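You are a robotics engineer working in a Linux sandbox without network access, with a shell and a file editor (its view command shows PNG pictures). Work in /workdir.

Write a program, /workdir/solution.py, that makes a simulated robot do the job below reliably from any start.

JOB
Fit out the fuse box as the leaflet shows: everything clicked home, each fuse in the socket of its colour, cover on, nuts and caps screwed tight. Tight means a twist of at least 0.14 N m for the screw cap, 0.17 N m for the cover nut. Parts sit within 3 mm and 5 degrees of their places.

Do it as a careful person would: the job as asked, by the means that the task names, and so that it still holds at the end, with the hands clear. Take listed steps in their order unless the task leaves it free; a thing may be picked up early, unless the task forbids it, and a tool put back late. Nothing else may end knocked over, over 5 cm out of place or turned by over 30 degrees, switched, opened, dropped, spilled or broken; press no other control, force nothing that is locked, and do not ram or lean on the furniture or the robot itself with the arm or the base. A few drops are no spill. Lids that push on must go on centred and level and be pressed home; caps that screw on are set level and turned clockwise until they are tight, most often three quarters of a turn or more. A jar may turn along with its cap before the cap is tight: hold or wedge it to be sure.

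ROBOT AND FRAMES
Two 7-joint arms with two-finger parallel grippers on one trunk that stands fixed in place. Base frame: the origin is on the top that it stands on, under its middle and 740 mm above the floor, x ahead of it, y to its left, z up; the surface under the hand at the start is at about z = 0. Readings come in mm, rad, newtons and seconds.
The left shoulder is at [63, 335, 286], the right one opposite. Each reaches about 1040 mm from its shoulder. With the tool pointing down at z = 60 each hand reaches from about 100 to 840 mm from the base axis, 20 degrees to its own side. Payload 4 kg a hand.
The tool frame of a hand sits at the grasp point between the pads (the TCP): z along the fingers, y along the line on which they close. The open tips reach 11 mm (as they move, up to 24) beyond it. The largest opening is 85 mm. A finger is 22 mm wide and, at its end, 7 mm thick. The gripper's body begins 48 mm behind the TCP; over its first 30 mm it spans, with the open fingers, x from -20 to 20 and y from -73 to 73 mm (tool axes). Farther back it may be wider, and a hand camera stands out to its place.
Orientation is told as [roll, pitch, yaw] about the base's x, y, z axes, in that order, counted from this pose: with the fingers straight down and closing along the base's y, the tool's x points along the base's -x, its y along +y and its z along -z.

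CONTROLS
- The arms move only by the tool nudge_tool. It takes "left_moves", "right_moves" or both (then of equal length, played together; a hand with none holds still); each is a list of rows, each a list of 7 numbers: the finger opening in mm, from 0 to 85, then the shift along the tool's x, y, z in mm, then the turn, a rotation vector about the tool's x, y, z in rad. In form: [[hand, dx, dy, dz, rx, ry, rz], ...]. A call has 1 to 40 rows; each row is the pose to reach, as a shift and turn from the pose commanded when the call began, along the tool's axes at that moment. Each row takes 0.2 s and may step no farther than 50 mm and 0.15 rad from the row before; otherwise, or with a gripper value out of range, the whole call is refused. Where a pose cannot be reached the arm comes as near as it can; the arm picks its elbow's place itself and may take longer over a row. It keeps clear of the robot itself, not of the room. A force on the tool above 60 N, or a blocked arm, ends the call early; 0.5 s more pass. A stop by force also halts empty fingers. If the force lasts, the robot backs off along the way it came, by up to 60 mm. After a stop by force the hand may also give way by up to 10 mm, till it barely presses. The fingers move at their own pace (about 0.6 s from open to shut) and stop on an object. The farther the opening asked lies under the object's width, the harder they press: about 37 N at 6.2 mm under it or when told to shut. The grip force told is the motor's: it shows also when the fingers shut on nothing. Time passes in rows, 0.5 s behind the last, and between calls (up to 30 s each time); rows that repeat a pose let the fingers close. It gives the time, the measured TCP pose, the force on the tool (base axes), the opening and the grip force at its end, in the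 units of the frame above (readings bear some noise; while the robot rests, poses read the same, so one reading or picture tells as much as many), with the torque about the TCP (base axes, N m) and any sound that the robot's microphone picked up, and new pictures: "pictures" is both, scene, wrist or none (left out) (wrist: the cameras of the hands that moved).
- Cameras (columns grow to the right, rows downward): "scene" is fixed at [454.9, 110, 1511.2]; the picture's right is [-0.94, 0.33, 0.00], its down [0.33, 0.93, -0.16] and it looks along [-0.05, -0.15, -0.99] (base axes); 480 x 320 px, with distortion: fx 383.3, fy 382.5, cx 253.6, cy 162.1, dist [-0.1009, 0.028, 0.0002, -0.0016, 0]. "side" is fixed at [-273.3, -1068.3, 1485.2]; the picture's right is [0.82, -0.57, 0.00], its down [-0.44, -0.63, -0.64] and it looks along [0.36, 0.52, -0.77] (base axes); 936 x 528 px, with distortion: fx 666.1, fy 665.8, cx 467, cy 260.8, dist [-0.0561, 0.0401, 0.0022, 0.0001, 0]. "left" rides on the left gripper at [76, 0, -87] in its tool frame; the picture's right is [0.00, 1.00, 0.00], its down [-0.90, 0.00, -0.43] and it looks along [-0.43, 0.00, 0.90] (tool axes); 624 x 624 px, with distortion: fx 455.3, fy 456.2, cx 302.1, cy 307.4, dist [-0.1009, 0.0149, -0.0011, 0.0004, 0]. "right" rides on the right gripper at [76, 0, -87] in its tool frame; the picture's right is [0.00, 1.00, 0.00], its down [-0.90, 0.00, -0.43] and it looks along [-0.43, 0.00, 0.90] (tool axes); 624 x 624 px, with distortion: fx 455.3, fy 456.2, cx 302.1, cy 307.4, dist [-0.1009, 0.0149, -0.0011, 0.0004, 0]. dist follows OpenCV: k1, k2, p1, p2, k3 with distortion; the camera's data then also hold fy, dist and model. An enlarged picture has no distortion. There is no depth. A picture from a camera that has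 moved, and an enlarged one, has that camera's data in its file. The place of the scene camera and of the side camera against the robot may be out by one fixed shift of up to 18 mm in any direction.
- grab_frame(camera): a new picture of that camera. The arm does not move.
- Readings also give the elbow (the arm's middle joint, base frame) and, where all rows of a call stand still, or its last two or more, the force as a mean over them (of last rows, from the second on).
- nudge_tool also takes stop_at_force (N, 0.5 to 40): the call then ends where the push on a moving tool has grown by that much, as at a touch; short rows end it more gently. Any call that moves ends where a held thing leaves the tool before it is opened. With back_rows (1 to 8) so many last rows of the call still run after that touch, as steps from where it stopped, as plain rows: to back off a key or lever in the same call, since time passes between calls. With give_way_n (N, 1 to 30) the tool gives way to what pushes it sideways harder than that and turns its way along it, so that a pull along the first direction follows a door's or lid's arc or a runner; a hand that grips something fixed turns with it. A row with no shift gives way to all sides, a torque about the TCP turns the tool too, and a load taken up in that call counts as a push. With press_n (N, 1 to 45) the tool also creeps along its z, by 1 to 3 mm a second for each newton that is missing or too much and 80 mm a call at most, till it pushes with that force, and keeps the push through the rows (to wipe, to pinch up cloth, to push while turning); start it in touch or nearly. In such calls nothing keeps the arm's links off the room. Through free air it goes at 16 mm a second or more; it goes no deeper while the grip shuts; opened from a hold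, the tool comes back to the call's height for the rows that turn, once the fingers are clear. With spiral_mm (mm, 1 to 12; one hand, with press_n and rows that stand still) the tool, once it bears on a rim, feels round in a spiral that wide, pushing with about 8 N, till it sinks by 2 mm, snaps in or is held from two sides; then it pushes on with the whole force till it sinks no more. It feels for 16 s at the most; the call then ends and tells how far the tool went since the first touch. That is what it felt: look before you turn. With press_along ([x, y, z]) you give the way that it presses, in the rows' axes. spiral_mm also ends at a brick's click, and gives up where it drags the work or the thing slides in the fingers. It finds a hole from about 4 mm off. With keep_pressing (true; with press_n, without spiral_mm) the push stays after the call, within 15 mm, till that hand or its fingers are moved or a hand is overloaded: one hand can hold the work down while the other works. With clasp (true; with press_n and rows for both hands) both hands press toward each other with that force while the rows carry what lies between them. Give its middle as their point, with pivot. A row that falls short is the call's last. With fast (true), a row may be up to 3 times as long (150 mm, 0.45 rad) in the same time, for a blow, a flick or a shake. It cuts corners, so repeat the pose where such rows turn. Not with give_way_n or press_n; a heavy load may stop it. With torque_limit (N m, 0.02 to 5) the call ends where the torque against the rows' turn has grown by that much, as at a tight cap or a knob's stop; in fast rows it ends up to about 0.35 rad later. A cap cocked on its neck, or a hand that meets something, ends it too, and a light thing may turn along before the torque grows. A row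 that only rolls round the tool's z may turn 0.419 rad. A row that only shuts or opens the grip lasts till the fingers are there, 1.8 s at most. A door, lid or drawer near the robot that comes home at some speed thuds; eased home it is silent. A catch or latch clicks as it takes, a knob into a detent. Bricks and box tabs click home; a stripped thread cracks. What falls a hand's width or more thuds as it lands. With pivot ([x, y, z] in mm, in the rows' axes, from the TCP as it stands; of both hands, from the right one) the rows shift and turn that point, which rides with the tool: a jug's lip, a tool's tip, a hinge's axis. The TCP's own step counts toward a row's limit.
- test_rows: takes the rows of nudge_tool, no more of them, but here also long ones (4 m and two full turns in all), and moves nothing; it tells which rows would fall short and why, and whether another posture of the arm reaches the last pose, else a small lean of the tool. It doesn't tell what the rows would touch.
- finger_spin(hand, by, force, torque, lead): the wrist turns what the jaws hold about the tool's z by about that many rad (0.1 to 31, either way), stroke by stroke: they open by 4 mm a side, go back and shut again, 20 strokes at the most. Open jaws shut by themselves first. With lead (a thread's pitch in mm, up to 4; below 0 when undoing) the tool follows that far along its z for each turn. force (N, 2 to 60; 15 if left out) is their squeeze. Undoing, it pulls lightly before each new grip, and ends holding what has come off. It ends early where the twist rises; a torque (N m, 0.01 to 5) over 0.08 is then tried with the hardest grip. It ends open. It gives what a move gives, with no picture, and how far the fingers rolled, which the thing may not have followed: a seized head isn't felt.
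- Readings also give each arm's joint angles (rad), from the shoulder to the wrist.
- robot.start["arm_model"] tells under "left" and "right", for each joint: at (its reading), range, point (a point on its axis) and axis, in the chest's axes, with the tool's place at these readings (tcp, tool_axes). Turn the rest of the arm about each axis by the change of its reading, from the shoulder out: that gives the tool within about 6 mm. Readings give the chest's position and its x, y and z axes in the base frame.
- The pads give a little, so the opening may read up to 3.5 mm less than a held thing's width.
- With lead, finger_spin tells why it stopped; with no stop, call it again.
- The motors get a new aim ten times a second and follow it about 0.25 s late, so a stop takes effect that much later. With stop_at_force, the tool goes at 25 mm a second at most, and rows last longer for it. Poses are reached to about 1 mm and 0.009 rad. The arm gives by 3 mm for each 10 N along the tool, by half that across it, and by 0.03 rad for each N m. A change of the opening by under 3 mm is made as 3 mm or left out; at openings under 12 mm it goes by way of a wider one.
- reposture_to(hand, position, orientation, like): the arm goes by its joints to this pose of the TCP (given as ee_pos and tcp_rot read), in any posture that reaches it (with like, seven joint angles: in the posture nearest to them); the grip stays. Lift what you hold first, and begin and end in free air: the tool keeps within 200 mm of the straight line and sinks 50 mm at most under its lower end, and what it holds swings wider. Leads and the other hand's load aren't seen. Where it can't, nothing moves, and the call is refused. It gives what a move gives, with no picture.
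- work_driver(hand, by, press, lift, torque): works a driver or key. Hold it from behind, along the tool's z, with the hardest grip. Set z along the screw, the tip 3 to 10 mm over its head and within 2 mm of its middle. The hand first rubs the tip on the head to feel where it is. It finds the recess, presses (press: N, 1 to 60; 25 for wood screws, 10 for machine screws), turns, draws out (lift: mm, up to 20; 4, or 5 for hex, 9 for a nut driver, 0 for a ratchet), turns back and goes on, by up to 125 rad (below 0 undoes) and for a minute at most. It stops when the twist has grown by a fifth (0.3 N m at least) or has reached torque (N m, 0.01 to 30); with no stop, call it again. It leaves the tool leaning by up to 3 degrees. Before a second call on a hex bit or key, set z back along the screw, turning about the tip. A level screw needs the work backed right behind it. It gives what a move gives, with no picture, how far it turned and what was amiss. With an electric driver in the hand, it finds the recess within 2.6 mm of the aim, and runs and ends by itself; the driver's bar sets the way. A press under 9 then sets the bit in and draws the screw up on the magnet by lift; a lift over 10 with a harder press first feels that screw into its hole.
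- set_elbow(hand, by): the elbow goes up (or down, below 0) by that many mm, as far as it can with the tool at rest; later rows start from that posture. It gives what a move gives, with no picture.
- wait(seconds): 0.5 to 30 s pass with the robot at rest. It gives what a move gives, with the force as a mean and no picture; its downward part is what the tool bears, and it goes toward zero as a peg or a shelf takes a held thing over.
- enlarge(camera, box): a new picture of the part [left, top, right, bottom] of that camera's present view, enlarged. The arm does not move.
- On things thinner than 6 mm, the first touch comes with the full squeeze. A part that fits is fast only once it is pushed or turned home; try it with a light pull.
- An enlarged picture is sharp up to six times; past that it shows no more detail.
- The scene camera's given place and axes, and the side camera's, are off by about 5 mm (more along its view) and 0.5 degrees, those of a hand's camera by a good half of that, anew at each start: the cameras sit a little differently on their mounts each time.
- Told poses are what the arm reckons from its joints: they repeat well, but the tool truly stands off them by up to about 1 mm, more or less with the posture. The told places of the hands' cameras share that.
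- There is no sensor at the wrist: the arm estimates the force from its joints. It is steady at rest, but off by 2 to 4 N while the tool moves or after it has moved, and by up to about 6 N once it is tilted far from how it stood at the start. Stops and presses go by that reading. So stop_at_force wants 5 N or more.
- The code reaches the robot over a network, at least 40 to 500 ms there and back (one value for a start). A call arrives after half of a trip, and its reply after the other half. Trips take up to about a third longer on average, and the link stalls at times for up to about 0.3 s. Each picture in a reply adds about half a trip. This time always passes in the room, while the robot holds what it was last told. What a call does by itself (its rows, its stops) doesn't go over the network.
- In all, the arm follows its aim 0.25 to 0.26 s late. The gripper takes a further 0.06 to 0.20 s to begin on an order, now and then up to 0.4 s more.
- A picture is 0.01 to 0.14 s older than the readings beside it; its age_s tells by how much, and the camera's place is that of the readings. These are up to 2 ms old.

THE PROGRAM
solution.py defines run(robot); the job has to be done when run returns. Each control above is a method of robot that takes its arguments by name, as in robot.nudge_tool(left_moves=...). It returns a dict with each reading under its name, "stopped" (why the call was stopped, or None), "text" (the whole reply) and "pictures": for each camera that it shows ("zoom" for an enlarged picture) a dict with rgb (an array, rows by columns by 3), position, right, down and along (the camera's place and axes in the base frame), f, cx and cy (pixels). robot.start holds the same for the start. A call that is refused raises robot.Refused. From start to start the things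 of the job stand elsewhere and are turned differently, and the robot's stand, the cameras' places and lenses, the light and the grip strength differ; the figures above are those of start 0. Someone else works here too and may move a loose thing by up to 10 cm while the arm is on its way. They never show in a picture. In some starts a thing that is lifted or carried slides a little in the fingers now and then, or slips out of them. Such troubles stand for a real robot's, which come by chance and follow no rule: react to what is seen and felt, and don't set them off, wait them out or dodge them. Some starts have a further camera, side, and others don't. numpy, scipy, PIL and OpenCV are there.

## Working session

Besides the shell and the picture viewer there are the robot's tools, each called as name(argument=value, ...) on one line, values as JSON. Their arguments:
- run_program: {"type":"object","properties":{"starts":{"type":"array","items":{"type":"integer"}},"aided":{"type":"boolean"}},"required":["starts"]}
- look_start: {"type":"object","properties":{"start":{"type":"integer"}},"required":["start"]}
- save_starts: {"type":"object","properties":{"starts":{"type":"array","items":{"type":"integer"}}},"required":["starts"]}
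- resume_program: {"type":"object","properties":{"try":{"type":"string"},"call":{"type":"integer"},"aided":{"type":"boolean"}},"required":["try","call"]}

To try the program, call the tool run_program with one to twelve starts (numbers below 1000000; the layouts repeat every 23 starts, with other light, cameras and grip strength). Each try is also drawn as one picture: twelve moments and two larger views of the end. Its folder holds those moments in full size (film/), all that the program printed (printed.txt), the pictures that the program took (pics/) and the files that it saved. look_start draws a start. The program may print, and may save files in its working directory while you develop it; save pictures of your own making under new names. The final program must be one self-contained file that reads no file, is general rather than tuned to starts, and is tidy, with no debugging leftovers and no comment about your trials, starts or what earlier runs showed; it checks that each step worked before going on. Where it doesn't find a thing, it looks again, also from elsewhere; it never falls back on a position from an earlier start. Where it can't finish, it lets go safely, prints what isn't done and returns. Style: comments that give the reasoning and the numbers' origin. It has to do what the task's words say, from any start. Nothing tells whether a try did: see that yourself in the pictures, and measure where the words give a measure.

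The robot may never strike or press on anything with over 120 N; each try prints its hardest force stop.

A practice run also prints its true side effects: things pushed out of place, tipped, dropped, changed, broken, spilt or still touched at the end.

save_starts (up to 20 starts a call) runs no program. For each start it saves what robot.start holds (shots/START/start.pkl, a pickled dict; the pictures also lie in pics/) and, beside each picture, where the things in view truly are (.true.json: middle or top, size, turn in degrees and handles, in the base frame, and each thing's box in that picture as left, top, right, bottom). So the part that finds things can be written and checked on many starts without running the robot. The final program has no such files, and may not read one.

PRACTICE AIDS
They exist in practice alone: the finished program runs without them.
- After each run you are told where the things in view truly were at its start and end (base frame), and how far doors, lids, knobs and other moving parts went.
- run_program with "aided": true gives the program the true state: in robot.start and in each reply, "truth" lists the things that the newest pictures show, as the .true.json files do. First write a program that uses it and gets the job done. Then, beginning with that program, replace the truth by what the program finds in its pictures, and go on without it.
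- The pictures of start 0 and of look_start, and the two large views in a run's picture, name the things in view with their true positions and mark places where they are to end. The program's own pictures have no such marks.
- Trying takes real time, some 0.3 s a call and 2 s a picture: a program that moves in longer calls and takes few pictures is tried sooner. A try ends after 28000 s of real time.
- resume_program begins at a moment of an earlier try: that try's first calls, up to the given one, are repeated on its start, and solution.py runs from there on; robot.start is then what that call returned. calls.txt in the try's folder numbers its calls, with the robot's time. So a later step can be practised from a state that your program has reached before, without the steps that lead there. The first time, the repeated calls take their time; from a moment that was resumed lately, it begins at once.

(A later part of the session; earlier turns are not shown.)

```bash
cd /workdir; cat src/d_vision.py
```

```text
# -------------------------------------------------------------------------------- vision

class Camera:
    """What has been learnt about one hand's camera."""

    def __init__(self):
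        self.mount = np.eye(4)  # its true pose relative to the told one
        self.wood_tints = []

    def colours(self, rgb):
        """For each colour class, how well each pixel fits it (in per cent), and which pixels are wood.

        Exposure and colour cast vary, so the bench's wood is the reference.  In log ratios,
        red = log R/G and blue = log B/G, wood lies at (0.25, -0.31) from a neutral grey; the
        limits are set between the spreads of the parts' faces in pictures of all lightings.
        """
        r, g, b = np.moveaxis(np.log(cv2.GaussianBlur(rgb.astype(np.float32), (0, 0), 0.8) + 3), 2, 0)
        red, blue = r - g, b - g
        woody = (red > 0.17) & (red < 0.45) & (np.abs(red + blue + 0.07) < 0.12) & (g > 3.4)
        if woody.mean() > 0.15 or not self.wood_tints:
            self.wood_tints.append([np.median(red[woody]), np.median(blue[woody])])
        tint = np.median(self.wood_tints, 0).astype(np.float32)
        red, blue = red - tint[0] + 0.25, blue - tint[1] - 0.31
        warmth, yellowness = red - blue, -red - blue
        wood = (np.abs(warmth - 0.56) < 0.2) & (np.abs(yellowness - 0.06) < 0.09) & (g > 3.2)
        light = g - np.median(g[wood] if wood.mean() > 0.02 else g - 0.6)

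        maps = np.full((ANY + 1,) + g.shape, 0.5, np.float32)
        maps[RED] = ramp(red, 0.36, 0.5) * ramp(-yellowness, 0.12, 0.3)
        # Green blurred into wood is a dark olive; bright pixels of that hue are glaring brass.
        olive = ramp(yellowness, 0.11, 0.19) * ramp(-red, -0.12, -0.02) * ramp(-light, -0.3, -0.1)
        maps[GREEN] = np.maximum(ramp(-red, 0.08, 0.2) * ramp(-blue, -0.02, 0.12), olive)
        maps[BLUE] = ramp(blue, 0.06, 0.18)
        maps[YELLOW] = ramp(yellowness, 0.11, 0.19) * ramp(red, -0.16, -0.06)
        plain = 1 - maps[:TAN].max(0)
        grey = plain * ramp(-warmth, -0.4, -0.25)
        # A white part's shaded sides are grey: they count neither for it nor against it.
        maps[WHITE] = grey * (0.5 + 0.5 * ramp(light, 0.05, 0.4))
        maps[BLACK] = np.maximum(grey * ramp(-light, -0.45, -0.15), plain * ramp(-light, 0.7, 1.1))
        # Overexposed, tan looks as white as white does; the shaded sides then have to tell.
        maps[TAN] = np.maximum(maps[YELLOW], 0.93 * grey * ramp(g, np.log(190), np.log(215)))
        maps[BRASS] = 0.5 + 0.5 * np.maximum(maps[YELLOW], plain * ramp(light, 0.5, 0.75))
        maps[HOLE] = 1 - maps[WHITE]
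        # Blur, shade and glare spoil a colour, so only wood counts fully against it.
        maps[:WHITE] = np.maximum(maps[:WHITE], 0.35 * ~wood)
        return (100 * maps + 0.5).astype(np.uint8), wood


def camera_pose(picture):
    axes = np.c_[picture["right"], picture["down"], picture["along"]]
    return pose(picture["position"], Rotation.from_matrix(axes).as_matrix())


SHADES = 100  # steps to each grey level of a smoothed picture


class View:
    """One picture, undistorted.  in_front are the robot's own balls at that moment."""

    def __init__(self, picture, camera, in_front):
        self.focal = np.array([picture["f"], picture["fy"]])
        self.middle = np.array([picture["cx"], picture["cy"]])
        K = np.array([[self.focal[0], 0, self.middle[0]], [0, self.focal[1], self.middle[1]], [0, 0, 1]])
        rgb = cv2.undistort(picture["rgb"], K, np.array(picture["dist"]))
        self.size = np.array(rgb.shape[1::-1])
        self.smooth = cv2.GaussianBlur(rgb.astype(np.uint16) * SHADES, (0, 0), 0.7)
        self.maps, self.wood = camera.colours(rgb)
        self.told = camera_pose(picture)
        self.camera = camera
        self.blocked = np.zeros(rgb.shape[:2], np.uint8)
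        sphere = unit(np.array([p for p in itertools.product((-1, 0, 1), repeat=3) if any(p)]))
        for ball in in_front:
            self.paint(self.blocked, ball[:3] + (ball[3] * 1.05 + 0.5) * sphere)
        self.heed([])

    @property
    def T(self):
        return self.told @ self.camera.mount

    @property
    def eye(self):
        return self.T[:3, 3]

    def depth(self, points):
        return (points - self.eye) @ self.T[:3, 2]

    def project(self, points):
        T = self.T
        local = (points - T[:3, 3]) @ T[:3, :3]
        return local[..., :2] / np.maximum(local[..., 2:], 1) * self.focal + self.middle

    def on_level(self, pixels, height):
        """Where the rays through pixels come down to a height."""
        xy = (np.asarray(pixels, float) - self.middle) / self.focal
        rays = np.concatenate([xy, np.ones(xy.shape[:-1] + (1,))], -1) @ self.T[:3, :3].T
        return self.eye + rays * (height - self.eye[2]) / np.minimum(rays[..., 2:], -1e-3)

    def lookup(self, pixels):
        """Array indices of pixels, and whether they lie in the picture."""
        inside = ((pixels > 2) & (pixels < self.size - 3)).all(-1)
        ij = np.clip(pixels + 0.5, 0, self.size - 1).astype(int)
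        return (ij[..., 1], ij[..., 0]), inside

    def open_to(self, points):
        """Whether points are in the picture and not behind the robot."""
        index, inside = self.lookup(self.project(points))
        return inside & (self.blocked[index] == 0)

    def paint(self, mask, points, value=1):
        """Fill the picture of the convex hull of points."""
        points = points[self.depth(points) > 15]
        if len(points) > 2:
            pixels = np.clip(self.project(points), -5000, 5000).round().astype(np.int32)
            cv2.fillConvexPoly(mask, cv2.convexHull(pixels), float(value))

    def tops(self, things):
        """For each pixel the top of the highest solid of things that shows there, or 0.
        The outlines are two pixels wider all round, for the blur."""
        tops = np.zeros_like(self.blocked)
        solids = [placed(thing.T, corners) for thing in things for corners in thing.shape.corners()]
        for corners in sorted(solids, key=lambda corners: corners[:, 2].max()):
            self.paint(tops, corners, np.ceil(corners[:, 2].max()))
        return cv2.dilate(tops, np.ones((5, 5), np.uint8))

    def heed(self, things):
        """Note for each pixel the height under which the robot or things may hide a point."""
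        self.known, self.hidden_under = things, np.maximum(255 * self.blocked, self.tops(things))
        return self

    def shows_bare(self, thing):
        """Whether there is bare wood where a thing should appear."""
        points = placed(thing.T, thing.shape.skin)
        return (self.open_to(points) & self.wood[self.lookup(self.project(points))[0]]).mean() > 0.8

    def unhidden(self, points, things):
        """Whether the lines of sight to points pass all things, tried at growing steps."""
        steps = np.array([1.5, 3, 5, 8, 12, 17, 23, 30, 39, 50, 63, 80, 100])
        probes = points[:, None] + unit(self.eye - points)[:, None] * steps[:, None]
        seen = self.open_to(points)
        for thing in things_near(things, probes, 0.01) if len(points) else []:
            seen[seen] = thing.distance(probes[seen], 0.01).min(1, initial=1) > -0.05
        return seen

    def changes_since(self, before):
        """A copy of this view in which a part can only be where an earlier picture from the
        same place was different, and the mask of those pixels."""
        pixels = np.stack(np.meshgrid(*map(np.arange, self.size)), -1)
        old = cv2.remap(before.smooth, before.project(self.on_level(pixels, 40)).astype(np.float32), None,
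                        cv2.INTER_LINEAR, borderMode=cv2.BORDER_REPLICATE)
        new, old, near = np.log(self.smooth / SHADES + 30), np.log(old / SHADES + 30), np.ones((3, 3), np.uint8)
        new -= np.median(new - old, (0, 1))  # the exposure may differ
        # A pixel has changed if it is unlike all old ones next to it; grain stays under 0.06.
        change = np.maximum(new - cv2.dilate(old, near), cv2.erode(old, near) - new).max(-1)
        change[cv2.dilate(self.blocked, near, iterations=10) > 0] = 0  # the fingers move with the camera
        # A white part on white shows by its rim alone, so each patch is filled out.
        mask = np.zeros_like(self.blocked)
        for patch in blobs(cv2.dilate((change > 0.1).astype(np.uint8), near), 100):
            cv2.fillConvexPoly(mask, cv2.convexHull(patch.astype(np.int32)), 1)
        view = copy.copy(self)
        view.maps = self.maps * mask
        return view, mask

    def edges_across(self, pixels, normals, reach):
        """The contrast along normals at half-pixel steps, out to reach on both sides and one
        step more.  It is relative to the brightness there; grain stays under 0.04."""
        line = pixels[:, None] + np.arange(-reach - 1, reach + 1.01, 0.5)[:, None] * normals[:, None]
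        along = normals[:, None, ::-1] * [1, -1]
        profile = np.mean([cv2.remap(self.smooth, (line + o * along).astype(np.float32), None,
                                     cv2.INTER_LINEAR) for o in (-1.5, 0, 1.5)], 0) / SHADES
        return length(profile[:, 2:] - profile[:, :-2]) / (profile.mean((1, 2)) + 25)[:, None]


ON_BENCH = np.array([20, 20, 0.4, 1e-4, 1e-4, 0.5])  # spreads for fit_edges: shifts, then turns
LEVEL = np.array([10, 10, 3, 0.004, 0.004, 0.05])
LOOSE = np.array([10, 10, 10, 0.3, 0.3, 0.3])
NEARLY = np.array([1, 1, 1, 0.005, 0.005, 0.005])

SCATTER = np.vstack([np.zeros(6), np.random.default_rng(0).normal(size=(700, 6))])


def edge_profiles(views, shape, T, reach, axes):
    """For the shape's visible edge points: by how many pixels each moves across its edge for
    shifts along and turns about axes, and the pictures' contrast across the edge."""
    centre, rates, contrasts = placed(T, shape.centre), [np.zeros((0, 6))], [np.zeros((0, 4 * reach + 3))]
    for view in views:
        points, directions = shape.outline(placed(inverse(T), view.eye))
        points, directions = placed(T, points), directions @ T[:3, :3].T
        seen = view.unhidden(points, [Thing(shape, T), *view.known])
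        # Edges that crowd together in the picture count once.
        kept = np.flatnonzero(seen)[np.unique(view.project(points[seen]) // 3, axis=0, return_index=True)[1]]
        points, directions = points[kept], directions[kept]
        if len(points) >= 8:
            pixels = view.project(points)
            normals = unit(view.project(points + 0.1 * directions) - pixels + 1e-9)[:, ::-1] * [1, -1]
            motions = [*axes.T, *(np.cross(a, points - centre) for a in axes.T)]
            rates.append(np.transpose([((view.project(points + 1e-4 * m) - pixels) * normals).sum(1) * 1e4
                                       for m in motions]))
            contrasts.append(view.edges_across(pixels, normals, reach))
    return np.vstack(rates), np.vstack(contrasts)


def best_motion(rates, peaks, reach, spread):
    """The motion within reach that lays the most edge points on peaks of contrast, found by
    trying many at ever finer scales.  Going for the nearest peaks would mix up parallel edges."""
    best, scale = np.zeros(6), np.minimum(spread, 0.5 * reach / (np.sqrt((rates ** 2).mean(0)) + 1e-9))
    for shrink in (1, 0.4, 0.15):
        width = int(shrink * reach / 3) * 2 + 3
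        ridges = cv2.GaussianBlur(cv2.dilate(peaks, np.ones((1, width), np.uint8)), (width + 2, 1), 0)
        tries = best + shrink * scale * SCATTER
        steps = np.clip(2 * (rates @ tries.T + reach) + 0.5, 0, 4 * reach).astype(int)
        scores = np.take_along_axis(ridges, steps, 1).mean(0) - 0.001 * ((tries / spread) ** 2).sum(1)
        best = tries[scores.argmax()]
    return best


def fit_edges(views, shape, T, spread, reach, axes=np.eye(3)):
    """Move a shape so that its edges lie on those of the pictures, up to reach pixels away.

    spread is how far it may be from T, as standard deviations along and about axes.
    Returns the pose and the share of its visible edges that were found within a pixel.
    """
    moved, support = np.zeros(6), 0.0
    for stage, reach in enumerate((int(reach), 3, 2, 2)):
        rates, contrast = edge_profiles(views, shape, T, reach, axes)
        if len(rates) == 0:
            return T, 0.0
        before, here, after = contrast[:, :-2], contrast[:, 1:-1], contrast[:, 2:]
        # Capped, so that a few glaring edges don't outweigh many plain ones.
        peaks = np.where((here >= after) & (here > before), np.minimum(here, 0.2), 0)
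        if stage == 0:
            step = best_motion(rates, peaks, reach, spread)
        else:
            steps = np.arange(-reach, reach + 0.01, 0.5)
            at = np.arange(len(peaks)), (peaks * np.exp(-1.4 * (steps / reach) ** 2)).argmax(1)
            bend = np.minimum(before[at] - 2 * here[at] + after[at], -1e-9)
            offsets, found = steps[at[1]] + 0.25 * (before[at] - after[at]) / bend, peaks[at] > 0.05
            # The edges' errors go together, so all of them count as one reading good to 0.15 px.
            step, weight = np.zeros(6), 1 / (0.15 ** 2 * len(rates))
            for scale in (reach, reach / 2, reach / 3, reach / 4):
                w = weight * found / (1 + ((offsets - rates @ step) / scale) ** 2) ** 2
                step = np.linalg.solve(rates.T * w @ rates + np.diag(spread ** -2.0),
                                       rates.T * w @ offsets - moved / spread ** 2)
            support = np.mean(found & (np.abs(offsets - rates @ step) < 1))
        moved += step
        T = twisted(T, placed(T, shape.centre), axes @ step[:3], axes @ step[3:])
    return T, support


def colour_match(view, shape, T):
    """For poses T: by how many pixels the shape's colours outweigh other ones where it would
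    appear, the same as a share of the pixels that count, and the share of it that shows."""
    points = placed(T, shape.skin)
    normals = shape.normal @ np.swapaxes(T[..., :3, :3], -1, -2)
    facing = np.maximum((normals * (view.eye - points)).sum(-1), 0) * (shape.skin_colour != ANY)
    area = shape.area * facing * view.focal.prod() / np.maximum(view.depth(points), 20) ** 3
    index, inside = view.lookup(view.project(points))
    shown = area * (inside & (points[..., 2] > view.hidden_under[index]))
    fit = view.maps[(shape.skin_colour, *index)] / 50 - 1
    # The light comes from above, so a wrong colour counts less on an upright face, and least
    # on a white one, which takes on that of the wood.
    upright = np.where(shape.skin_colour == WHITE, 0.15, 0.5)
    counted = shown * np.where(fit > 0, 1, upright + (1 - upright) * np.maximum(normals[..., 2], 0))
    score = (counted * fit).sum(-1)
    return score, score / (counted.sum(-1) + 1), shown.sum(-1) / (area.sum(-1) + 1)


def blobs(mask, smallest):
    """The pixels (column, row) of each connected patch of at least the smallest area."""
    count, labels, stats, _ = cv2.connectedComponentsWithStats(mask.astype(np.uint8))
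    return [np.argwhere(labels == i)[:, ::-1] for i in range(1, count) if stats[i, 4] >= smallest]


def seeds(view, kind, wanted):
    """Points over the bench where a patch of its colour suggests a part of this kind."""
    mask = cv2.morphologyEx(((view.maps[kind.colour] > 55) & (view.hidden_under == 0)).astype(np.uint8),
                            cv2.MORPH_OPEN, np.ones((2, 2), np.uint8))
    size = np.sort(2 * kind.shape.bounds)
    places = []
    for patch in blobs(mask, 15):
        points = view.on_level(patch, size[0] / 2)
        points = points[wanted(points)]
        if len(points) == 0:
            continue
        area = len(points) * (view.depth(points.mean(0)) / view.focal[0]) ** 2
        if area < 0.15 * size[0] * size[1] or area > 12 * size[1] * size[2]:
            continue
        # A patch too large for one part may be several that touch: try it cell by cell.
        pitch = 1e5 if area < 1.8 * size[1] * size[2] else 0.8 * size[1]
        _, cell, counts = np.unique((points[:, :2] - points[:, :2].min(0)) // pitch, axis=0,
                                    return_inverse=True, return_counts=True)
        places += [points[cell.ravel() == i].mean(0)
                   for i in np.flatnonzero(counts > 0.3 * counts.max())]
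    return places


def colour_score(views, shape, T):
    return sum(colour_match(view, shape, T)[0] for view in views)


def flat_guesses(views, kind, place, sectors):
    """Parts lying flat on the bench round a point, placed so as to fit the pictures' colours.
    Most look much alike from both ends, so each of so many sectors of yaw gives its own."""
    shape, eye = kind.shape, views[-1].eye
    around = np.array([(x, y, 0) for x in (-1, 0, 1) for y in (-1, 0, 1)])
    for rest in kind.rests:
        spins = not (kind.is_round and abs(rest[2, 2]) > 0.9)
        at = (eye + (place - eye) * (placed(rest, shape.centre)[2] - eye[2]) / (place - eye)[2]) * [1, 1, 0]
        for yaws in np.split(circle(24), sectors) if spins else [np.zeros(1)]:
            best_at, stride = at, 0.25 * shape.radius
            for halving in range(5):
                T = pose((best_at + stride * around)[:, None], turn(2, yaws)) @ rest
                i, j = np.unravel_index(colour_score(views, shape, T).argmax(), T.shape[:2])
                best_at, stride = best_at + stride * around[i], stride * 0.55
                yaws = yaws[j] + np.array([0, -0.17, 0.17] if spins else [0]) * 0.6 ** halving
            yield Part(kind, T[i, j])


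def free_guesses(views, kind, places):
    """Parts that lie anyhow, as on or against other things, with their middles near places.

    Random poses climb toward the pictures' colours by ever smaller steps.  They turn only as
    far as the gaps between them call for, since shade misleads about the way a part faces."""
    shape, chance = kind.shape, np.random.default_rng(0)
    count, finalists, turning = (120, 120, 0.1) if kind.is_round else (600, 60, 0.6)
    T = pose(chance.choice(places, count), Rotation.from_quat(chance.normal(size=(count, 4))).as_matrix())
    for step, survivors in zip(0.4 * 0.7 ** np.arange(7), np.geomspace(count, finalists, 7).astype(int)):
        steps = step * SCATTER[:20]
        T = T[:, None] @ pose(shape.radius * steps[:, :3], Rotation.from_rotvec(turning * steps[:, 3:]).as_matrix())
        scores = np.array([colour_score(views, shape, tries @ pose(-shape.centre)) for tries in T])
        T = T[range(len(T)), scores.argmax(1)][np.argsort(-scores.max(1))[:survivors]]
    return [Part(kind, middle @ pose(-shape.centre), flat=False) for middle in T]


def best_match(views, guesses, least_seen):
    """The part that best explains the pictures, from guesses that are fitted to their edges,
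    with the number of pixels that it explains; or (None, 0).  Its quality is that in the last
    picture, where the share least_seen of it must show."""
    def odds(part):
        if not part.flat:  # with its greater freedom it can be made to fit better by chance
            return 0.8
        # From afar a part on its head looks like one on its foot, which is far more common.
        return 1 if part.T[2, 2] > -0.9 else 0.8 if views[-1].depth(part.centre) < 300 else 0.5

    def clearance(kind, T):
        return gap(balls_at(T, kind.balls * [1, 1, 1, 0]), [BENCH_TOP, *views[-1].known], MAST)

    scored = [(odds(guess) * colour_score(views, guess.shape, guess.T), guess) for guess in guesses]
    best, most, enough = None, 0, max(10, 0.6 * max(score for score, _ in scored))
    for guess in (guess for score, guess in scored if score > enough):
        shape, spread, explained = guess.shape, ON_BENCH if guess.flat else LOOSE, 0
        reach = np.clip(6 * views[-1].focal[0] / views[-1].depth(guess.centre), 4, 20)  # 6 mm
        T, support = fit_edges(views, shape, guess.T, spread, reach)
        for view in views:
            if len(views) > 1:  # each picture's place is off by its own mm or so
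                T_there, support = fit_edges([view], shape, T, np.minimum(spread, NEARLY), 3)
            score, purity, shown = colour_match(view, shape, T if len(views) == 1 else T_there)
            explained += odds(guess) * score * support ** 2
        explained *= 1 - 0.6 * ramp(-clearance(guess.kind, T), 3, 7)  # it can't be sunk into another thing
        if shown > least_seen and explained > most:
            best, most = Part(guess.kind, T, support * ramp(purity, 0.05, 0.45), views, guess.flat), explained
    if best and not best.flat:
        # The pictures give its height to a few mm only; what it rests on gives it better.
        lifted = raised(best.T, np.arange(-4, 5, 0.5))
        lowest = np.argmax(clearance(best.kind, lifted) > -0.3)
        if lowest > 0:
            best.T, _ = fit_edges(views, best.shape, lifted[lowest], LOOSE * [1, 1, 0.01, 0.05, 0.05, 0.05], 5)
    return best, most


def stands_alone(view, part):
    """Whether there is mostly bare wood round a part, so that it isn't a piece of something
    larger.  What can't be seen counts half."""
    inner = np.pad(view.tops([part]) > 0, 3).astype(np.uint8)
    ring = np.argwhere(cv2.dilate(inner, np.ones((7, 7), np.uint8)) > inner) - 3
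    index, inside = view.lookup(ring[:, ::-1])
    return inside.mean() > 0.9 and np.where(view.hidden_under[index] > 0, 0.5, ~view.wood[index]).mean() < 0.22


GOOD = 0.5  # true matches come out over 0.6, chance ones under 0.4


def find_parts(view, kinds, wanted, least=GOOD):
    """Parts of these kinds that lie on the bench in a picture, apart from the things it heeds.
    wanted tells for points whether to search there; least is the quality asked for."""
    matches = [best_match([view], flat_guesses([view], kind, place, 2), 0.7)
               for kind in kinds for place in seeds(view, kind, wanted)]
    parts = []
    for part, _ in sorted(matches, key=lambda m: -m[1]):
        if part and part.quality > least and stands_alone(view, part):
            if colour_match(view, part.shape, part.T)[2] > 0.6:  # else a better match has explained these pixels
                parts.append(part)
                view.heed([*view.known, part])
    return parts


def find_again(views, part):
    """A part near where it is believed to be, in pictures of which the last is a close one; or None."""
    guesses = [part, *flat_guesses(views, part.kind, part.centre, 24)] if part.flat else [part]
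    seen, _ = best_match(views, guesses, 0.3)
    if len(views) > 1 and not (seen and seen.flat and seen.quality > 0.6):
        guesses += free_guesses(views, part.kind, [part.centre])
        seen, _ = best_match(views, guesses, 0.3)
    if seen and seen.kind in MODULES:  # from afar it may have been taken for another one
        seen, _ = best_match(views, [Part(kind, seen.T @ pose(R=turn(2, yaw)), flat=seen.flat)
                                     for kind in MODULES for yaw in circle(2)], 0.3)
    return seen if seen and seen.kind is part.kind else None


def find_fallen(views, earlier, kind, known):
    """A part of this kind that has come into view since earlier pictures were taken from the
    same places, wherever and however it lies; or None."""
    views, masks = zip(*(view.changes_since(before) for view, before in zip(views, earlier)))
    views, matches = [view.heed(known) for view in views], [(None, 0)]
    for view, mask in zip(views, masks):
        for patch in sorted(blobs(mask, 150), key=len)[-3:]:
            places = view.on_level(patch.mean(0), np.arange(10, 125, 5)[:, None])
            # Along that ray, only places that have changed in the other pictures too will do.
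            for other, other_mask in zip(views, masks):
                index, _ = other.lookup(other.project(places))
                places = places[(other_mask[index] > 0) | (other.hidden_under[index] > places[:, 2])]
            if len(places):
                matches.append(best_match(views, free_guesses(views, kind, places), 0))
    return max(matches, key=lambda match: match[1])[0]


def find_box(view):
    """The box's pose, by the blue and green floors of its two bar pockets; or None."""
    def pockets(colour):
        return [view.on_level(patch, FLOOR).mean(0) for patch in
                blobs(cv2.dilate(((view.maps[colour] > 50) & (view.blocked == 0)).astype(np.uint8),
                                 np.ones((5, 5), np.uint8)), 200)]

    best, most = None, GOOD
    for blue, green in itertools.product(pockets(BLUE), pockets(GREEN)):
        if abs(length(green - blue) - 2 * POCKET_X) < 14:
            R = turn(2, np.arctan2(*(green - blue)[1::-1]))
            T = pose(((green + blue) / 2 - RAIL_Y * R[:, 1]) * [1, 1, 0], R)
            T, support = fit_edges([view], BOX, T, LEVEL * [1, 1, 2, 1, 1, 1], 12)
            if support > most:
                best, most = T, support
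    return best


def read_labels(views, box):
    """The colours of the sockets from left to right, by the labels in front of them."""
    patch = np.array(list(itertools.product(range(-10, 11, 2), (-3, 0, 3), [FLOOR + 0.3])))
    scores = np.zeros((len(SOCKET_AT), ANY + 1))
    for view, (i, (x, _)) in itertools.product(views, enumerate(SOCKET_AT)):
        points = placed(box, patch + [x, LABEL_Y, 0])
        points = points[view.unhidden(points, [Thing(BOX, box)])]
        scores[i] += view.maps[(slice(None), *view.lookup(view.project(points))[0])].sum(1)
    return max(itertools.permutations(FUSES), key=lambda order: scores[range(len(order)), order].sum())
```

```bash
cd /workdir; cat src/b_shapes.py; cat tmp/build.sh; cat tmp/dev.py; cat tmp/sub.py
```

```text
# -------------------------------------------------------------------------------- shapes

# Colour classes.  TAN is yellowish or overexposed, BRASS may look like wood besides, and a
# HOLE in the cover is anything but white.
RED, GREEN, BLUE, YELLOW, TAN, WHITE, BLACK, BRASS, HOLE, ANY = range(10)
FILM = 0.1  # thickness given to labels and hole mouths, so that they count as solids


def span(size):
    """A (low, high) pair as it is, or a half width as the pair about zero."""
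    return (-size, size) if np.isscalar(size) else size


def block(x, y, z, colour=ANY, at=(0, 0)):
    """A solid: its middle, its half sizes, its radii at bottom and top if it is round, and its colour."""
    low, high = np.array([span(x), span(y), z], float).T
    return (low + high) / 2 + [*at, 0], (high - low) / 2, np.zeros(2), colour


def drum(radius, z, colour=ANY, at=(0, 0)):
    """A cylinder, or a cone if radius is a pair."""
    middle, half, _, _ = block(np.max(radius), np.max(radius), z, colour, at)
    return middle, half, radius + np.zeros(2), colour


def lathe(colour, *profile):
    """Drums for a round body, from its (radius, height) corners."""
    return [drum((r0, r1), (z0, z1), colour) for (r0, z0), (r1, z1) in itertools.pairwise(profile) if z1 > z0]


def film(z):
    return z, z + FILM


class Body:
    """A body made of upright blocks and drums."""

    def __init__(self, solids):
        self.solids = solids
        self.middle, self.half, self.radii, _ = map(np.array, zip(*solids))
        self.low, self.high = (self.middle - self.half).min(0), (self.middle + self.half).max(0)
        self.centre, self.bounds = (self.high + self.low) / 2, (self.high - self.low) / 2
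        self.radius = length(self.bounds)

    def distance(self, points):
        """Signed distance of points from the body, negative inside."""
        d = points[..., None, :] - self.middle
        bottom, top = self.radii.T
        radius = bottom + (top - bottom) * ramp(d[..., 2] / self.half[:, 2], -1, 1)
        radial, d = np.hypot(d[..., 0], d[..., 1]) - radius, np.abs(d) - self.half
        dx, dy = np.where(top > 0, radial, d[..., 0]), np.where(top > 0, -1e6, d[..., 1])
        outside = np.sqrt(sum(np.maximum(v, 0) ** 2 for v in (dx, dy, d[..., 2])))
        return (outside + np.minimum(np.maximum(np.maximum(dx, dy), d[..., 2]), 0)).min(-1)

    def corners(self):
        """For each solid, points whose convex hull it is."""
        ring = turn(2, circle(12))[:, :, 0]
        return [middle + (np.vstack([r * ring + z * half[2] * UP for r, z in zip(radii, (-1, 1))])
                          if radii[0] else half * CUBE) for middle, half, radii, _ in self.solids]


class Shape(Body):
    """A body with samples of its faces and edges, to be matched to pictures."""

    def __init__(self, solids):
        super().__init__(solids)
        self._sample_faces(self.radius / 6)  # a few hundred samples whatever the size
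        self._sample_edges(min(self.radius / 12, 7))

    def _sample_faces(self, pitch):
        def cells(half):
            count = int(np.ceil(2 * half / pitch))
            return ((np.arange(count) + 0.5) * 2 / count - 1) * half

        rows = []  # position, normal, area, colour
        for middle, half, radii, colour in self.solids:
            for axis, side in itertools.product([2] if radii[0] else range(3), (-1, 1)):
                e = np.roll(np.eye(3), -axis, 0)
                a, b = e[1:] @ half
                grid = [(u, v) for u in cells(a) for v in cells(b)]
                rows += [[*(middle + side * half * e[0] + u * e[1] + v * e[2]), *(side * e[0]),
                          4 * a * b / len(grid), colour]
                         for u, v in grid if not radii[0] or np.hypot(u, v) < radii[int(side > 0)]]
            if radii[0]:
                heights, slope = cells(half[2]), (radii[1] - radii[0]) / (2 * half[2])
                area = 4 * np.pi * radii.mean() * half[2] * np.hypot(1, slope) / (16 * len(heights))
                rows += [[*(middle + (radii.mean() + slope * z) * n + z * UP), *unit(n - slope * UP), area, colour]
                         for n in turn(2, circle(16))[:, :, 0] for z in heights]
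        rows = np.array(rows)
        bare = self.distance(rows[:, :3] + rows[:, 3:6] * FILM / 2) > 0
        rows = rows[bare & (rows[:, 6] > pitch * FILM * 2)]
        self.skin, self.normal, self.area = rows[:, :3], rows[:, 3:6], rows[:, 6]
        self.skin_colour = rows[:, 7].astype(int)

    def _sample_edges(self, pitch):
        rows = []  # position, direction, a direction across
        for middle, half, radii, _ in self.solids:
            levels = (-1, 1) if half[2] > FILM else (1,)
            if radii[0]:
                for z in levels:
                    radius = radii[int(z > 0)]
                    rows += [[*(middle + radius * R[:, 0] + z * half[2] * UP), *R[:, 1], *UP]
                             for R in turn(2, circle(max(12, int(2 * np.pi * radius / pitch))))]
                continue
            for axis in range(3):
                e = np.roll(np.eye(3), -axis, 0)
                count = int(2 * half[axis] / pitch)
                for u, v, i in itertools.product((-1, 1), (-1, 1), range(count)):
                    corner = u * e[1] + v * e[2] + ((i + 0.5) * 2 / count - 1) * e[0]
                    if axis == 2 or corner[2] in levels:
                        rows.append([*(middle + half * corner), *e[0], *e[1]])
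        rows = np.unique(np.round(rows, 6), axis=0)
        # Where the body fills half of the way round, or all of it, there is no edge to be seen.
        across = np.stack([rows[:, 6:], np.cross(rows[:, 3:6], rows[:, 6:])], 1)
        probes = rows[:, None, :3] + 0.4 * FILM * turn(2, circle(24) + 0.1)[:, :2, 0] @ across
        filled = (self.distance(probes) < 0).mean(1)
        self.edges = rows[(np.abs(filled - 0.5) > 0.06) & (filled < 0.9), :6]
        self.edge_pitch = pitch

    def outline(self, eye):
        """Edge points and their directions, with the cylinders' contours as seen from eye."""
        rows = [self.edges]
        for middle, half, radii, _ in self.solids:
            heights = np.arange(self.edge_pitch - half[2], half[2] - 1, self.edge_pitch)
            if radii[0] and radii[0] == radii[1] and len(heights):
                dx, dy, _ = eye - middle
                graze = np.arccos(min(1, half[0] / np.hypot(dx, dy)))
                for n in turn(2, np.arctan2(dy, dx) + np.array([-graze, graze]))[:, :, 0]:
                    points = middle + half[0] * n + heights[:, None] * UP
                    rows.append(np.c_[points, np.tile(UP, (len(heights), 1))])
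        rows = np.vstack(rows)
        return rows[:, :3], rows[:, 3:]


class Thing:
    """A body or shape at a pose."""

    def __init__(self, shape, T):
        self.shape, self.T = shape, T

    @property
    def T(self):
        return self._T

    @T.setter
    def T(self, T):
        self._T, self.centre = T, placed(T, self.shape.centre)
        self.into_bounds = pose(-self.shape.centre) @ inverse(T)

    def distance(self, points, enough):
        """Distance of points from the thing; exact only where it is less than enough."""
        local = placed(self.into_bounds, points)
        d = length(np.maximum(np.abs(local) - self.shape.bounds, 0))
        near = d < enough
        if near.any():
            d[near] = self.shape.distance(local[near] + self.shape.centre)
        return d


def things_near(things, points, reach):
    """Those of things whose bounds come within reach of the box that holds points."""
    if not things:
        return []
    points = points.reshape(-1, 3)
    low, high = points.min(0), points.max(0)
    frames, bounds = np.array([t.into_bounds for t in things]), np.array([t.shape.bounds for t in things])
    apart = np.abs(placed(frames, (low + high) / 2)) - np.abs(frames[:, :3, :3]) @ (high - low) / 2 - bounds
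    return list(itertools.compress(things, length(np.maximum(apart, 0)) < reach))


# All sizes below were measured by fitting these models to close pictures from several sides
# and by touch.  The box's frame has its origin on the bench under the box's middle, x to the
# right and y toward the sockets, as in the leaflet's view from above.
FLOOR = 16.0
RAIL_Y = -50.0
SLOT_PITCH = 38.55
POCKET_X = 103.0
GROMMET_AT = [(x, 20) for x in (-58, 0, 58)]
SOCKET_AT = [(x, 66) for x in (-87, -29, 29, 87)]
STUD_AT = [(x, 18) for x in (-110, 110)]
LABEL_Y = 38.0  # the sockets' colour labels, on the floor and on the cover

BOX = Shape(
    [block(144.7, 117.7, (0, 11)), block(126.2, 101.2, (11, FLOOR)),
     block(81.5, 17, (FLOOR, 22.8), at=(0, RAIL_Y))]
    + [block(1.2, 101.2, (FLOOR, 25), at=(x, 0)) for x in (-125, 125)]
    + [block(123.8, 1.2, (FLOOR, 25), at=(0, y)) for y in (-100, 100)]
    + [block(1, 9, (FLOOR, 24.7), at=(i * SLOT_PITCH, RAIL_Y + y)) for i in range(-2, 3) for y in (-31, 31)]
    + [s for x in (-POCKET_X, POCKET_X) for s in (
        block(9.66, 34.6, (FLOOR, 21.3), at=(x, RAIL_Y)),
        block(7.55, 32.5, film(21.3), at=(x, RAIL_Y)))]
    + [s for at in GROMMET_AT for s in (
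        drum(12.2, (FLOOR, 21.7), at=at), drum(9.2, film(21.7), at=at))]
    + [s for at in SOCKET_AT for s in (
        block(21.75, 21.75, (FLOOR, 35.3), at=at), drum(18.07, (35.3, 71.7), at=at),
        drum(15.17, film(71.7), at=at), block(11, 4.5, film(FLOOR), at=(at[0], LABEL_Y)))]
    + [s for at in STUD_AT for s in (drum(6, (FLOOR, 65.8), at=at), drum(2.5, (65.8, 78.9), at=at))])

COVER = Shape(
    [block(130.5, 105.5, (0, 51.5), WHITE), block(35, 7, (51.5, 70), WHITE, (0, 10)),
     block(77.9, 23.5, film(51.5), HOLE, (0, RAIL_Y))]
    + [drum(19.2, film(51.5), HOLE, at) for at in SOCKET_AT]
    + [drum(3.8, film(51.5), HOLE, at) for at in STUD_AT]
    + [block(9, 4, film(51.5), ANY, (x, LABEL_Y)) for x, _ in SOCKET_AT])

GROMMET = Shape(lathe(BLACK, (7.5, 0), (9, 2), (9, 6), (12.4, 6), (12.4, 17.2), (11.5, 18),
                      (8.5, 18), (8.5, 22), (5.5, 22), (5.5, 26)))
NUT = Shape(lathe(TAN, (7.6, 0), (7.6, 4.4), (12.2, 4.4), (12.2, 14), (11.7, 14.8))
            + [drum(3.9, film(z)) for z in (-FILM, 14.8)])
CAP = Shape([drum(13.9, (0, 10), YELLOW), *lathe(WHITE, (17, 10), (17, 31), (14.3, 34)),
             drum(12.3, film(-FILM)), drum(5.3, film(34))])


def fuse_shape(colour):
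    return Shape([drum(6, (0, 5)), *lathe(colour, (6, 5), (10.5, 10.5), (10.5, 46.6), (8, 49)),
                  drum(7, (49, 50.1)), drum(4.4, film(50.1), colour)])


def bar_shape(colour):
    # The margins beside the brass are blocks of their own, so that they get samples.
    return Shape([block(x, 32, (0, 20), colour) for x in ((-7, -4.5), 4.5, (4.5, 7))]
                 + [block(4.5, 29, (20, 26.5), BRASS)]
                 + [drum(2.8, film(26.5), at=(0, y)) for y in range(-24, 25, 8)])


def module_shape(colour, front):
    """A rail module; its lever, knob or grille marks the front, toward -y."""
    return Shape([block(18, (-41, -18.2), (0, 4.5), colour), block(18, (18.2, 41), (0, 4.5), colour),
                  block(18, 41, (4.5, 45), colour), block(18, 22.5, (45, 67), colour), *front])


#!/bin/bash
# build.sh [FLAG | NAME=value]...: dev build -> tmp/sol.py
cd /workdir; { cat src/[a-z]_*.py tmp/dev.py; for f in "$@"; do case "$f" in *=*) echo "$f";; *) echo "$f = True";; esac; done; } > tmp/sol.py


# ---- dev ----
import pickle as _pk, time as _tm, traceback as _tb
np.set_printoptions(precision=2, suppress=True, linewidth=200, legacy='1.25')
_S = dict(t=0.0, n=0, t0=_tm.time())
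import builtins as _bi
def log(*a):
    _bi.print('%4d %6.1f' % (_S['n'], _S['t']), *a, file=_S.get('f'), flush=True)
def print(*a):
    log('PRINT', *a)
    if 'f' in _S and str(a[0]).startswith(('END', 'Trace', 'Not done')): _bi.print(_S['n'], *[str(x)[-300:] for x in a])
class Recorder:
    def __init__(s, robot):
        s.r = robot; s.start = robot.start; s.Refused = robot.Refused; _S['f'] = open('log.txt', 'w'); s.f = open('record.pkl', 'wb'); s.keep('start', {}, robot.start)
    def keep(s, name, k, reply):
        if isinstance(reply, dict):
            reply = dict(reply); reply['pictures'] = {c: {**p, 'rgb': cv2.imencode('.png', p['rgb'])[1]} for c, p in (reply.get('pictures') or {}).items()}
        _pk.dump((name, k, reply), s.f); s.f.flush()
    def __getattr__(s, name):
        def call(**k):
            _S['n'] += 1
            if _tm.time() - _S['t0'] > LIMIT: raise RuntimeError('time limit')
            try: reply = getattr(s.r, name)(**k)
            except s.r.Refused as e:
                s.keep(name, k, str(e)); raise
            s.keep(name, k, reply); _S['t'] = reply.get('time_s', _S['t'])
            odd = reply.get('stopped') and 'as much as was asked' not in reply['stopped']
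            if odd or 'thud' in str(reply.get('heard')) or 'crack' in str(reply.get('heard')): log('   !!', name, reply.get('stopped'), reply.get('heard'))
            return reply
        return call
_run, _fit = run, Job.fit
def _fit2(job, kind, goal):
    log('STEP', kind, 'real %.0f cpu %.0f MB %d' % (_tm.time() - _S['t0'], _tm.process_time(), __import__('resource').getrusage(0).ru_maxrss / 1024))
    if not any(p.installed for p in job.parts) and type(job.robot).__name__ == 'Recorder':
        _pk.dump((job.box, [(p.kind.name, p.T, p.quality) for p in job.parts], job.socket_colours), open('layout.pkl', 'wb'))
        log('SURVEY', len(job.parts), 'missing', [k.name for k in job.missing()], 'colours', job.socket_colours, 'least q %.2f' % min(p.quality for p in job.parts))
    if SURVEY_ONLY: return False
    _S['dropped'] = False; _S['step'] = _S.get('step', 0) + 1
    if _S['step'] > STEPS: return False
    ok = _fit(job, kind, goal)
    if not ok: log('FAILED', kind); _S.setdefault('failed', []).append(kind.name)
    return ok or GO_ON and len(_S['failed']) < 4
Job.fit = _fit2
_put_in = Job.put_in
def _put_in2(job, place):
    if _S.get('drop') and not _S['dropped'] and (place.arm.part.kind is not COVER_KIND or _S['rng'].random() < .5):
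        _S['dropped'] = True; arm = place.arm; part = arm.part; rng = _S['rng']
        job.travel(arm, place.q_laden)
        at = placed(inverse(job.box), place.at[:3, 3]); to = np.clip(at + rng.normal(0, 35, 3), [-110, -90, 0], [110, 90, 0])
        shift = job.box[:3, :3] @ ((to - at) * [1, 1, 0]) * (.4 if part.kind is COVER_KIND else 1)
        arm.move(pose(shift + UP * rng.uniform(0, 25)) @ arm.aim)
        log('DROP', part.kind, placed(inverse(job.box), part.centre).round())
        arm.release(min(arm.width + 12, WIDEST)); part.doubted = True
        raise Trouble('dropped on purpose')
    return _put_in(job, place)
Job.put_in = _put_in2
def run(robot):
    _S.update(t=0.0, n=0, t0=_tm.time()); key = int(abs(robot.start['left_ee_pos'][0]) * 10 + abs(robot.start['right_ee_pos'][1]) * 1000)
    _S.update(drop=key in DROP, rng=np.random.default_rng(key + int(_tm.time())))
    try: _run(Recorder(robot) if type(robot).__name__ not in ('Fake', 'Replay') else robot)
    except Exception: print(_tb.format_exc())
    print('END sim %.0f' % _S['t'], 'real %.0f' % (_tm.time() - _S['t0']), _S.get('failed', ''))
SKIP_SCREWING = SURVEY_ONLY = GO_ON = False; DROP = []; STEPS = 99; LIMIT = 20000
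def sub(f,a,b,n=1):
    f='/workdir/src/'+{x[0]:x for x in __import__('os').listdir('/workdir/src')}[f] if len(f)==1 else f
    s=open(f).read(); assert s.count(a)>=1,(f,a); assert n==0 or s.count(a)==1,('many',f,a); open(f,'w').write(s.replace(a,b))
def between(f,a,b,new):
    f='/workdir/src/'+{x[0]:x for x in __import__('os').listdir('/workdir/src')}[f] if len(f)==1 else f
    s=open(f).read(); assert s.count(a)==1,(f,a); i=s.index(a); j=s.index(b,i+1) if b else len(s); open(f,'w').write(s[:i]+new+s[j:])
```

```bash
cd /workdir; cat src/c_hand.py; cat src/f_room.py
```

```text
# ------------------------------------------------------------------- the hand and its grips

PAD_HALF_WIDTH = 11.0
WIDEST = 85.0


def tip_reach(opening):
    """How far the fingertips stand beyond the TCP.  They swing on 57 mm links, which gives
    the stated 11 mm when wide open and 24 mm at most."""
    return np.sqrt(57.15 ** 2 - (opening / 2 - 6) ** 2) - 32.98


@functools.lru_cache(100)
def hand_balls(opening, padding=0):
    """The gripper and its camera as balls (x, y, z, radius) in the tool's frame, measured
    from pictures that one hand took of the other.  padding swells all but the fingers."""
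    y, tip = opening / 2, tip_reach(opening)
    knuckle, crank = np.array([y + 25.5, tip - 51]), np.array([61, -86 + 1.2 * (tip - 11)])
    finger = ([(x, y + 3.5, tip - 3.5, 3.5) for x in (-8, 0, 8)]
              + [(x, y + 6.5, tip - back, 6.5) for x in (-5.5, 5.5) for back in (12, 22, 32)]
              + [(x, y + 8, tip - 44, 7) for x in (-12.5, 12.5)]
              + [(x, *knuckle, 6.5) for x in (-7.5, 0, 7.5)]
              + [(x, *(knuckle + share * (crank - knuckle)), 9) for x in (-6, 6) for share in (0.35, 0.7)]
              + [(0, y + 16, tip - 49, 9), (0, 52, -76, 17), (0, 22, -68, 21), (0, 20, -95, 25), (57, 26, -150, 22)])
    mirrored = [(x, -y, z, r) for x, y, z, r in finger]
    body = [(-38, 0, -100, 20), (48, 0, -102, 18), (80, 0, -98, 21), (57, 0, -150, 22)]
    wrist = [(0, 0, z, 41) for z in range(-125, -280, -35)]
    balls = np.array(finger + mirrored + body + wrist, float)
    balls[balls[:, 3] > 15, 3] += padding
    return balls


# How far a grip's tips go past the part's middle; None is as deep as can be.  The shallow ones
# are for a part that has fallen between other things.  2 mm short, friction still holds a round one.
DEPTHS = (None, 4, -2)


class Grip:
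    """A way to hold a part: the tool's pose in the part's frame, and the opening there."""

    def __init__(self, T, width, fits=False, depth=None):
        self.T, self.width, self.depth = T, width, depth
        self.fits = fits  # whether the part can be put into the box in this grip


def grips_across(shape, axis, faces, fit_tips=None):
    """Grips that close along one of the part's axes on two faces of a block, in steps of 15
    degrees round that axis.

    The pads go as deep as they can while their corners stay 1.5 mm inside the block: then the
    part can lie on any of its sides with the fingers clear of the bench.  Straight from above,
    with the tips at the height fit_tips, is the grip in which it goes into the box.
    """
    middle, half, _, _ = faces
    closing, width, grips = np.eye(3)[axis], 2 * half[axis], []
    for along, depth in itertools.product(np.round(turn(axis, circle(24))[:, :, (axis + 1) % 3], 9), DEPTHS):
        tips = middle + np.sign(along) * (half - PAD_HALF_WIDTH * np.abs(np.cross(closing, along)) - 1.5)
        fits = along[2] == -1 and fit_tips is not None and depth is None
        if fits:
            tips[2] = fit_tips
        if depth is not None:
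            tips = middle + depth * along
        # More than 46 mm behind the tips the fingers' links close in on the part.
        tips -= along * max(0, ((tips - shape.skin) @ along).max() - 46)
        for y in (closing, -closing):
            T = pose(tips - tip_reach(width) * along, np.c_[np.cross(y, along), y, along])
            balls = hand_balls(width + 1)
            if (shape.distance(placed(T, balls[:, :3])) > balls[:, 3]).all():
                grips.append(Grip(T, width, fits, depth))
    return grips


UPRIGHT, UPSIDE_DOWN = np.eye(3), turn(1, np.pi)
ON_SIDES = [turn(1, np.pi / 2), turn(1, -np.pi / 2)]
ON_ENDS = [turn(0, np.pi / 2), turn(0, -np.pi / 2)]


class Kind:
    """A kind of loose part.

    rests: the ways in which it can lie on the bench.
    symmetry: how many turns about its axis leave it the same (24 stands for round).
    The heights of its foot in the box are: hover, clear of all that it could meet if off
    centre; entered, under which it has surely found its hole; and seat, when it is home.
    push is the force that takes it there, unless it has a thread with a pitch and a torque.
    """

    def __init__(self, name, count, shape, colour, rests, symmetry, grips,
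                 hover, entered, seat, push, clicks=False, pitch=0, torque=0):
        self.name, self.count, self.shape, self.colour = name, count, shape, colour
        self.symmetry, self.is_round, self.grips = symmetry, symmetry > 2, grips
        self.hover, self.entered, self.seat = hover, entered, seat
        self.push, self.clicks, self.pitch, self.torque = push, clicks, pitch, torque
        # Each rest as a pose with the middle over the origin and the lowest point on the bench.
        corners = np.vstack(shape.corners())
        self.rests = [pose([*-(R @ shape.centre)[:2], -(corners @ R[2]).min()], R) for R in rests]
        outer = shape.edges[::len(shape.edges) // 60 + 1, :3]
        self.balls = np.c_[outer, np.full(len(outer), shape.radius / 20)]  # for keeping it clear

    def __str__(self):
        return self.name

    def equivalents(self, T):
        """The poses in which it looks as it does in the pose T."""
        return T @ pose(R=turn(2, circle(self.symmetry)))


def round_kind(name, count, shape, colour, width, floor, fit_tips, **home):
    # Every other grip is the one before it with the part turned half round.
    grips = grips_across(shape, 1, block(width / 2, width / 2, (floor, shape.high[2])), fit_tips)[::2]
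    # Lying close to something, it may leave room only for a grip by its ends.
    grips += grips_across(shape, 2, block(width / 2 - 3, 20, (0, shape.high[2])))[:2 * len(DEPTHS)]
    return Kind(name, count, shape, colour, [UPRIGHT, ON_SIDES[0], UPSIDE_DOWN], 24, grips, **home)


def bar_kind(name, colour):
    shape = bar_shape(colour)
    # The pocket's wall comes up to 5 mm of the bar's height; the tips stay 3 mm over it.
    grips = (grips_across(shape, 0, block(7, 20, (0, 20)), fit_tips=8)
             + grips_across(shape, 1, block(7, 32, (0, 20))) + grips_across(shape, 2, block(7, 20, (0, 26))))
    return Kind(name, 1, shape, colour, [UPRIGHT, ON_SIDES[0], ON_ENDS[0], UPSIDE_DOWN], 2, grips,
                hover=34, entered=19.3, seat=FLOOR + 0.6, push=32, clicks=True)


def module_kind(name, colour, *front):
    shape = module_shape(colour, front)
    # Between its neighbours a module can only be held by its nose, just over the shoulders.
    # The other grips, by its sides or by a shoulder, also keep off the lever.
    grips = (grips_across(shape, 1, block(18, 22.5, (45, 67)), fit_tips=47)
             + grips_across(shape, 0, block(18, 18, (12, 50)))
             + [grip for y in (-36, 36) for grip in grips_across(shape, 2, block(18, 10, (0, 45), at=(0, y)))])
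    return Kind(name, 1, shape, colour, [UPRIGHT, *ON_SIDES, *ON_ENDS, UPSIDE_DOWN], 1, grips,
                hover=102, entered=22, seat=19, push=28, clicks=True)


def lever(colour):
    return block(15, 3.5, (67, 76), colour, (0, -10.5))


GROMMET_KIND = round_kind("grommet", 3, GROMMET, BLACK, 25, 0, 9,
                          hover=32, entered=19.5, seat=FLOOR + 0.6, push=32, clicks=True)
NEUTRAL_BAR, EARTH_BAR = bar_kind("neutral bar", BLUE), bar_kind("earth bar", GREEN)
MODULES = [  # from left to right, as in the leaflet
    module_kind("main switch", RED, lever(BLACK)),
    module_kind("earth-leakage breaker", WHITE, lever(BLUE)),
    module_kind("timer", BLACK, drum(7.5, (67, 73), WHITE, (0, -8))),
    module_kind("bell transformer", TAN, *(block(13, 0.8, film(67), ANY, (0, y - 0.2)) for y in range(-17, 0, 4)))]
FUSES = {colour: round_kind(name + " fuse", 1, fuse_shape(colour), colour, 21, 14, 35.5,
                            hover=82, entered=40.5, seat=38, push=8)
         for colour, name in ((GREEN, "green"), (RED, "red"), (BLUE, "blue"), (YELLOW, "yellow"))}
COVER_KIND = Kind("cover", 1, COVER, WHITE, [UPRIGHT], 1,
                  grips_across(COVER, 1, block(15, 7, (52, 70), at=(0, 10)), fit_tips=54),
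                  hover=104, entered=19, seat=16.8, push=15)
NUT_KIND = round_kind("nut", 2, NUT, YELLOW, 24.7, 0, 3.5,
                      hover=89, entered=76.8, seat=68.6, push=6, pitch=1.25, torque=0.25)
CAP_KIND = round_kind("cap", 4, CAP, WHITE, 34, 0, 14,
                      hover=98, entered=73, seat=62, push=6, pitch=3, torque=0.21)
KINDS = [GROMMET_KIND, EARTH_BAR, NEUTRAL_BAR, *MODULES, *FUSES.values(), COVER_KIND, NUT_KIND, CAP_KIND]


class Part(Thing):
    """A part, with the pictures that have shown it at its pose, and whether it lies flat on the bench."""

    def __init__(self, kind, T, quality=0.0, views=(), flat=True):
        super().__init__(kind.shape, T)
        self.kind, self.quality, self.views, self.flat = kind, quality, views, flat
        self.installed = False
        self.doubted = False  # if it isn't at T any more, or may not be

    def overlaps(self, other):
        return min(a.distance(b.centre[None], 6)[0] for a, b in ((self, other), (other, self))) < 6


# ------------------------------------------------------------------------------ the room

# The robot's camera mast between the arms, as balls: foot, bracket, leaning pole and head.
MAST = np.array([(0, 0, z, 50) for z in (5, 40)]
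                + [(x, y, 97, 26) for x in range(-110, 66, 25) for y in (-12, 12)]
                + [(-23 - 0.237 * z, 0, 110 + z, 26) for z in range(0, 650, 25)]
                + [(-135, 0, 830, 80)], float)
BENCH_TOP = Thing(Body([block(3000, 3000, (-100, 0))]), np.eye(4))
# Routes keep 15 mm over this, and so over any loose part that isn't where it is believed to be.
CLUTTER = Thing(BENCH_TOP.shape, pose(70 * UP))

# The bench's free top in the box's frame; the box is screwed to it.  Beyond it lie a wall at
# the left and at the back, and another job's things at the right.
BENCH_X, BENCH_Y = (-605, 800), (-432, 405)


def furniture(box):
    """The fixed things round the box, measured from pictures and made 10 mm or so larger."""
    leaflet = pose((0, 172, 0), turn(0, -0.515))  # it leans back; the block takes in its stand
    return [Thing(BOX, box),
            Thing(Body([block((201, 384), (50, 98), (0, 33))]), box),  # the empty fuse rack
            Thing(Body([block(222, (0, 60), (0, 355))]), box @ leaflet),
            Thing(Body([block(222, (200, BENCH_Y[1]), (0, 8))]), box),
            Thing(Body([block(60, (290, BENCH_Y[1]), (0, 200))]), box),
            Thing(Body([block((-900, BENCH_X[0]), 1500, (0, 2000))]), box),
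            Thing(Body([block(1500, (BENCH_Y[1], 700), (0, 2000))]), box),
            Thing(Body([block((BENCH_X[1], 1500), BENCH_Y, (0, 350))]), box)]


# Till the box is found, the arms keep over the leaflet's height and clear of the walls as
# they would be if the robot stood as near to them as the bench allows.
UNKNOWN_ROOM = [Thing(Body([solid]), np.eye(4)) for solid in (
    block((250, 1500), 1500, (0, 320)), block((630, 1500), 1500, (0, 2000)),
    block(1500, (420, 1500), (0, 2000)))]


def gap(balls, things, spheres, enough=30.0):
    """The least distance of each set of balls (... x count x 4) from things and from spheres
    (other balls); larger distances than enough are told as enough."""
    centres, radii = balls[..., :3], balls[..., 3]
    reach = radii.max() + enough
    least = np.full(radii.shape, enough)
    for thing in things_near(things, centres, reach):
        least = np.minimum(least, thing.distance(centres, radii + enough) - radii)
    low, high = centres.reshape(-1, 3).min(0), centres.reshape(-1, 3).max(0)
    for sphere in spheres[length(spheres[:, :3] - spheres[:, :3].clip(low, high)) < spheres[:, 3] + reach]:
        least = np.minimum(least, length(centres - sphere[:3]) - radii - sphere[3])
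    return least.min(-1)


def gap_between(balls, others):
    """The least distance between two sets of balls (count x ... x 4), for each count."""
    a, b = balls[:, :, None], others[:, None]
    return (length(a[..., :3] - b[..., :3]) - a[..., 3] - b[..., 3]).min((1, 2))


def in_sight(eye, points, balls):
    """Whether the lines from eye to points pass all balls."""
    rays = unit(points - eye)
    along = rays @ (balls[:, :3] - eye).T
    passes = length(balls[:, :3] - eye) ** 2 - along ** 2 > balls[:, 3] ** 2
    return (passes | (along < 0) | (along > length(points - eye)[:, None])).all(1)
```

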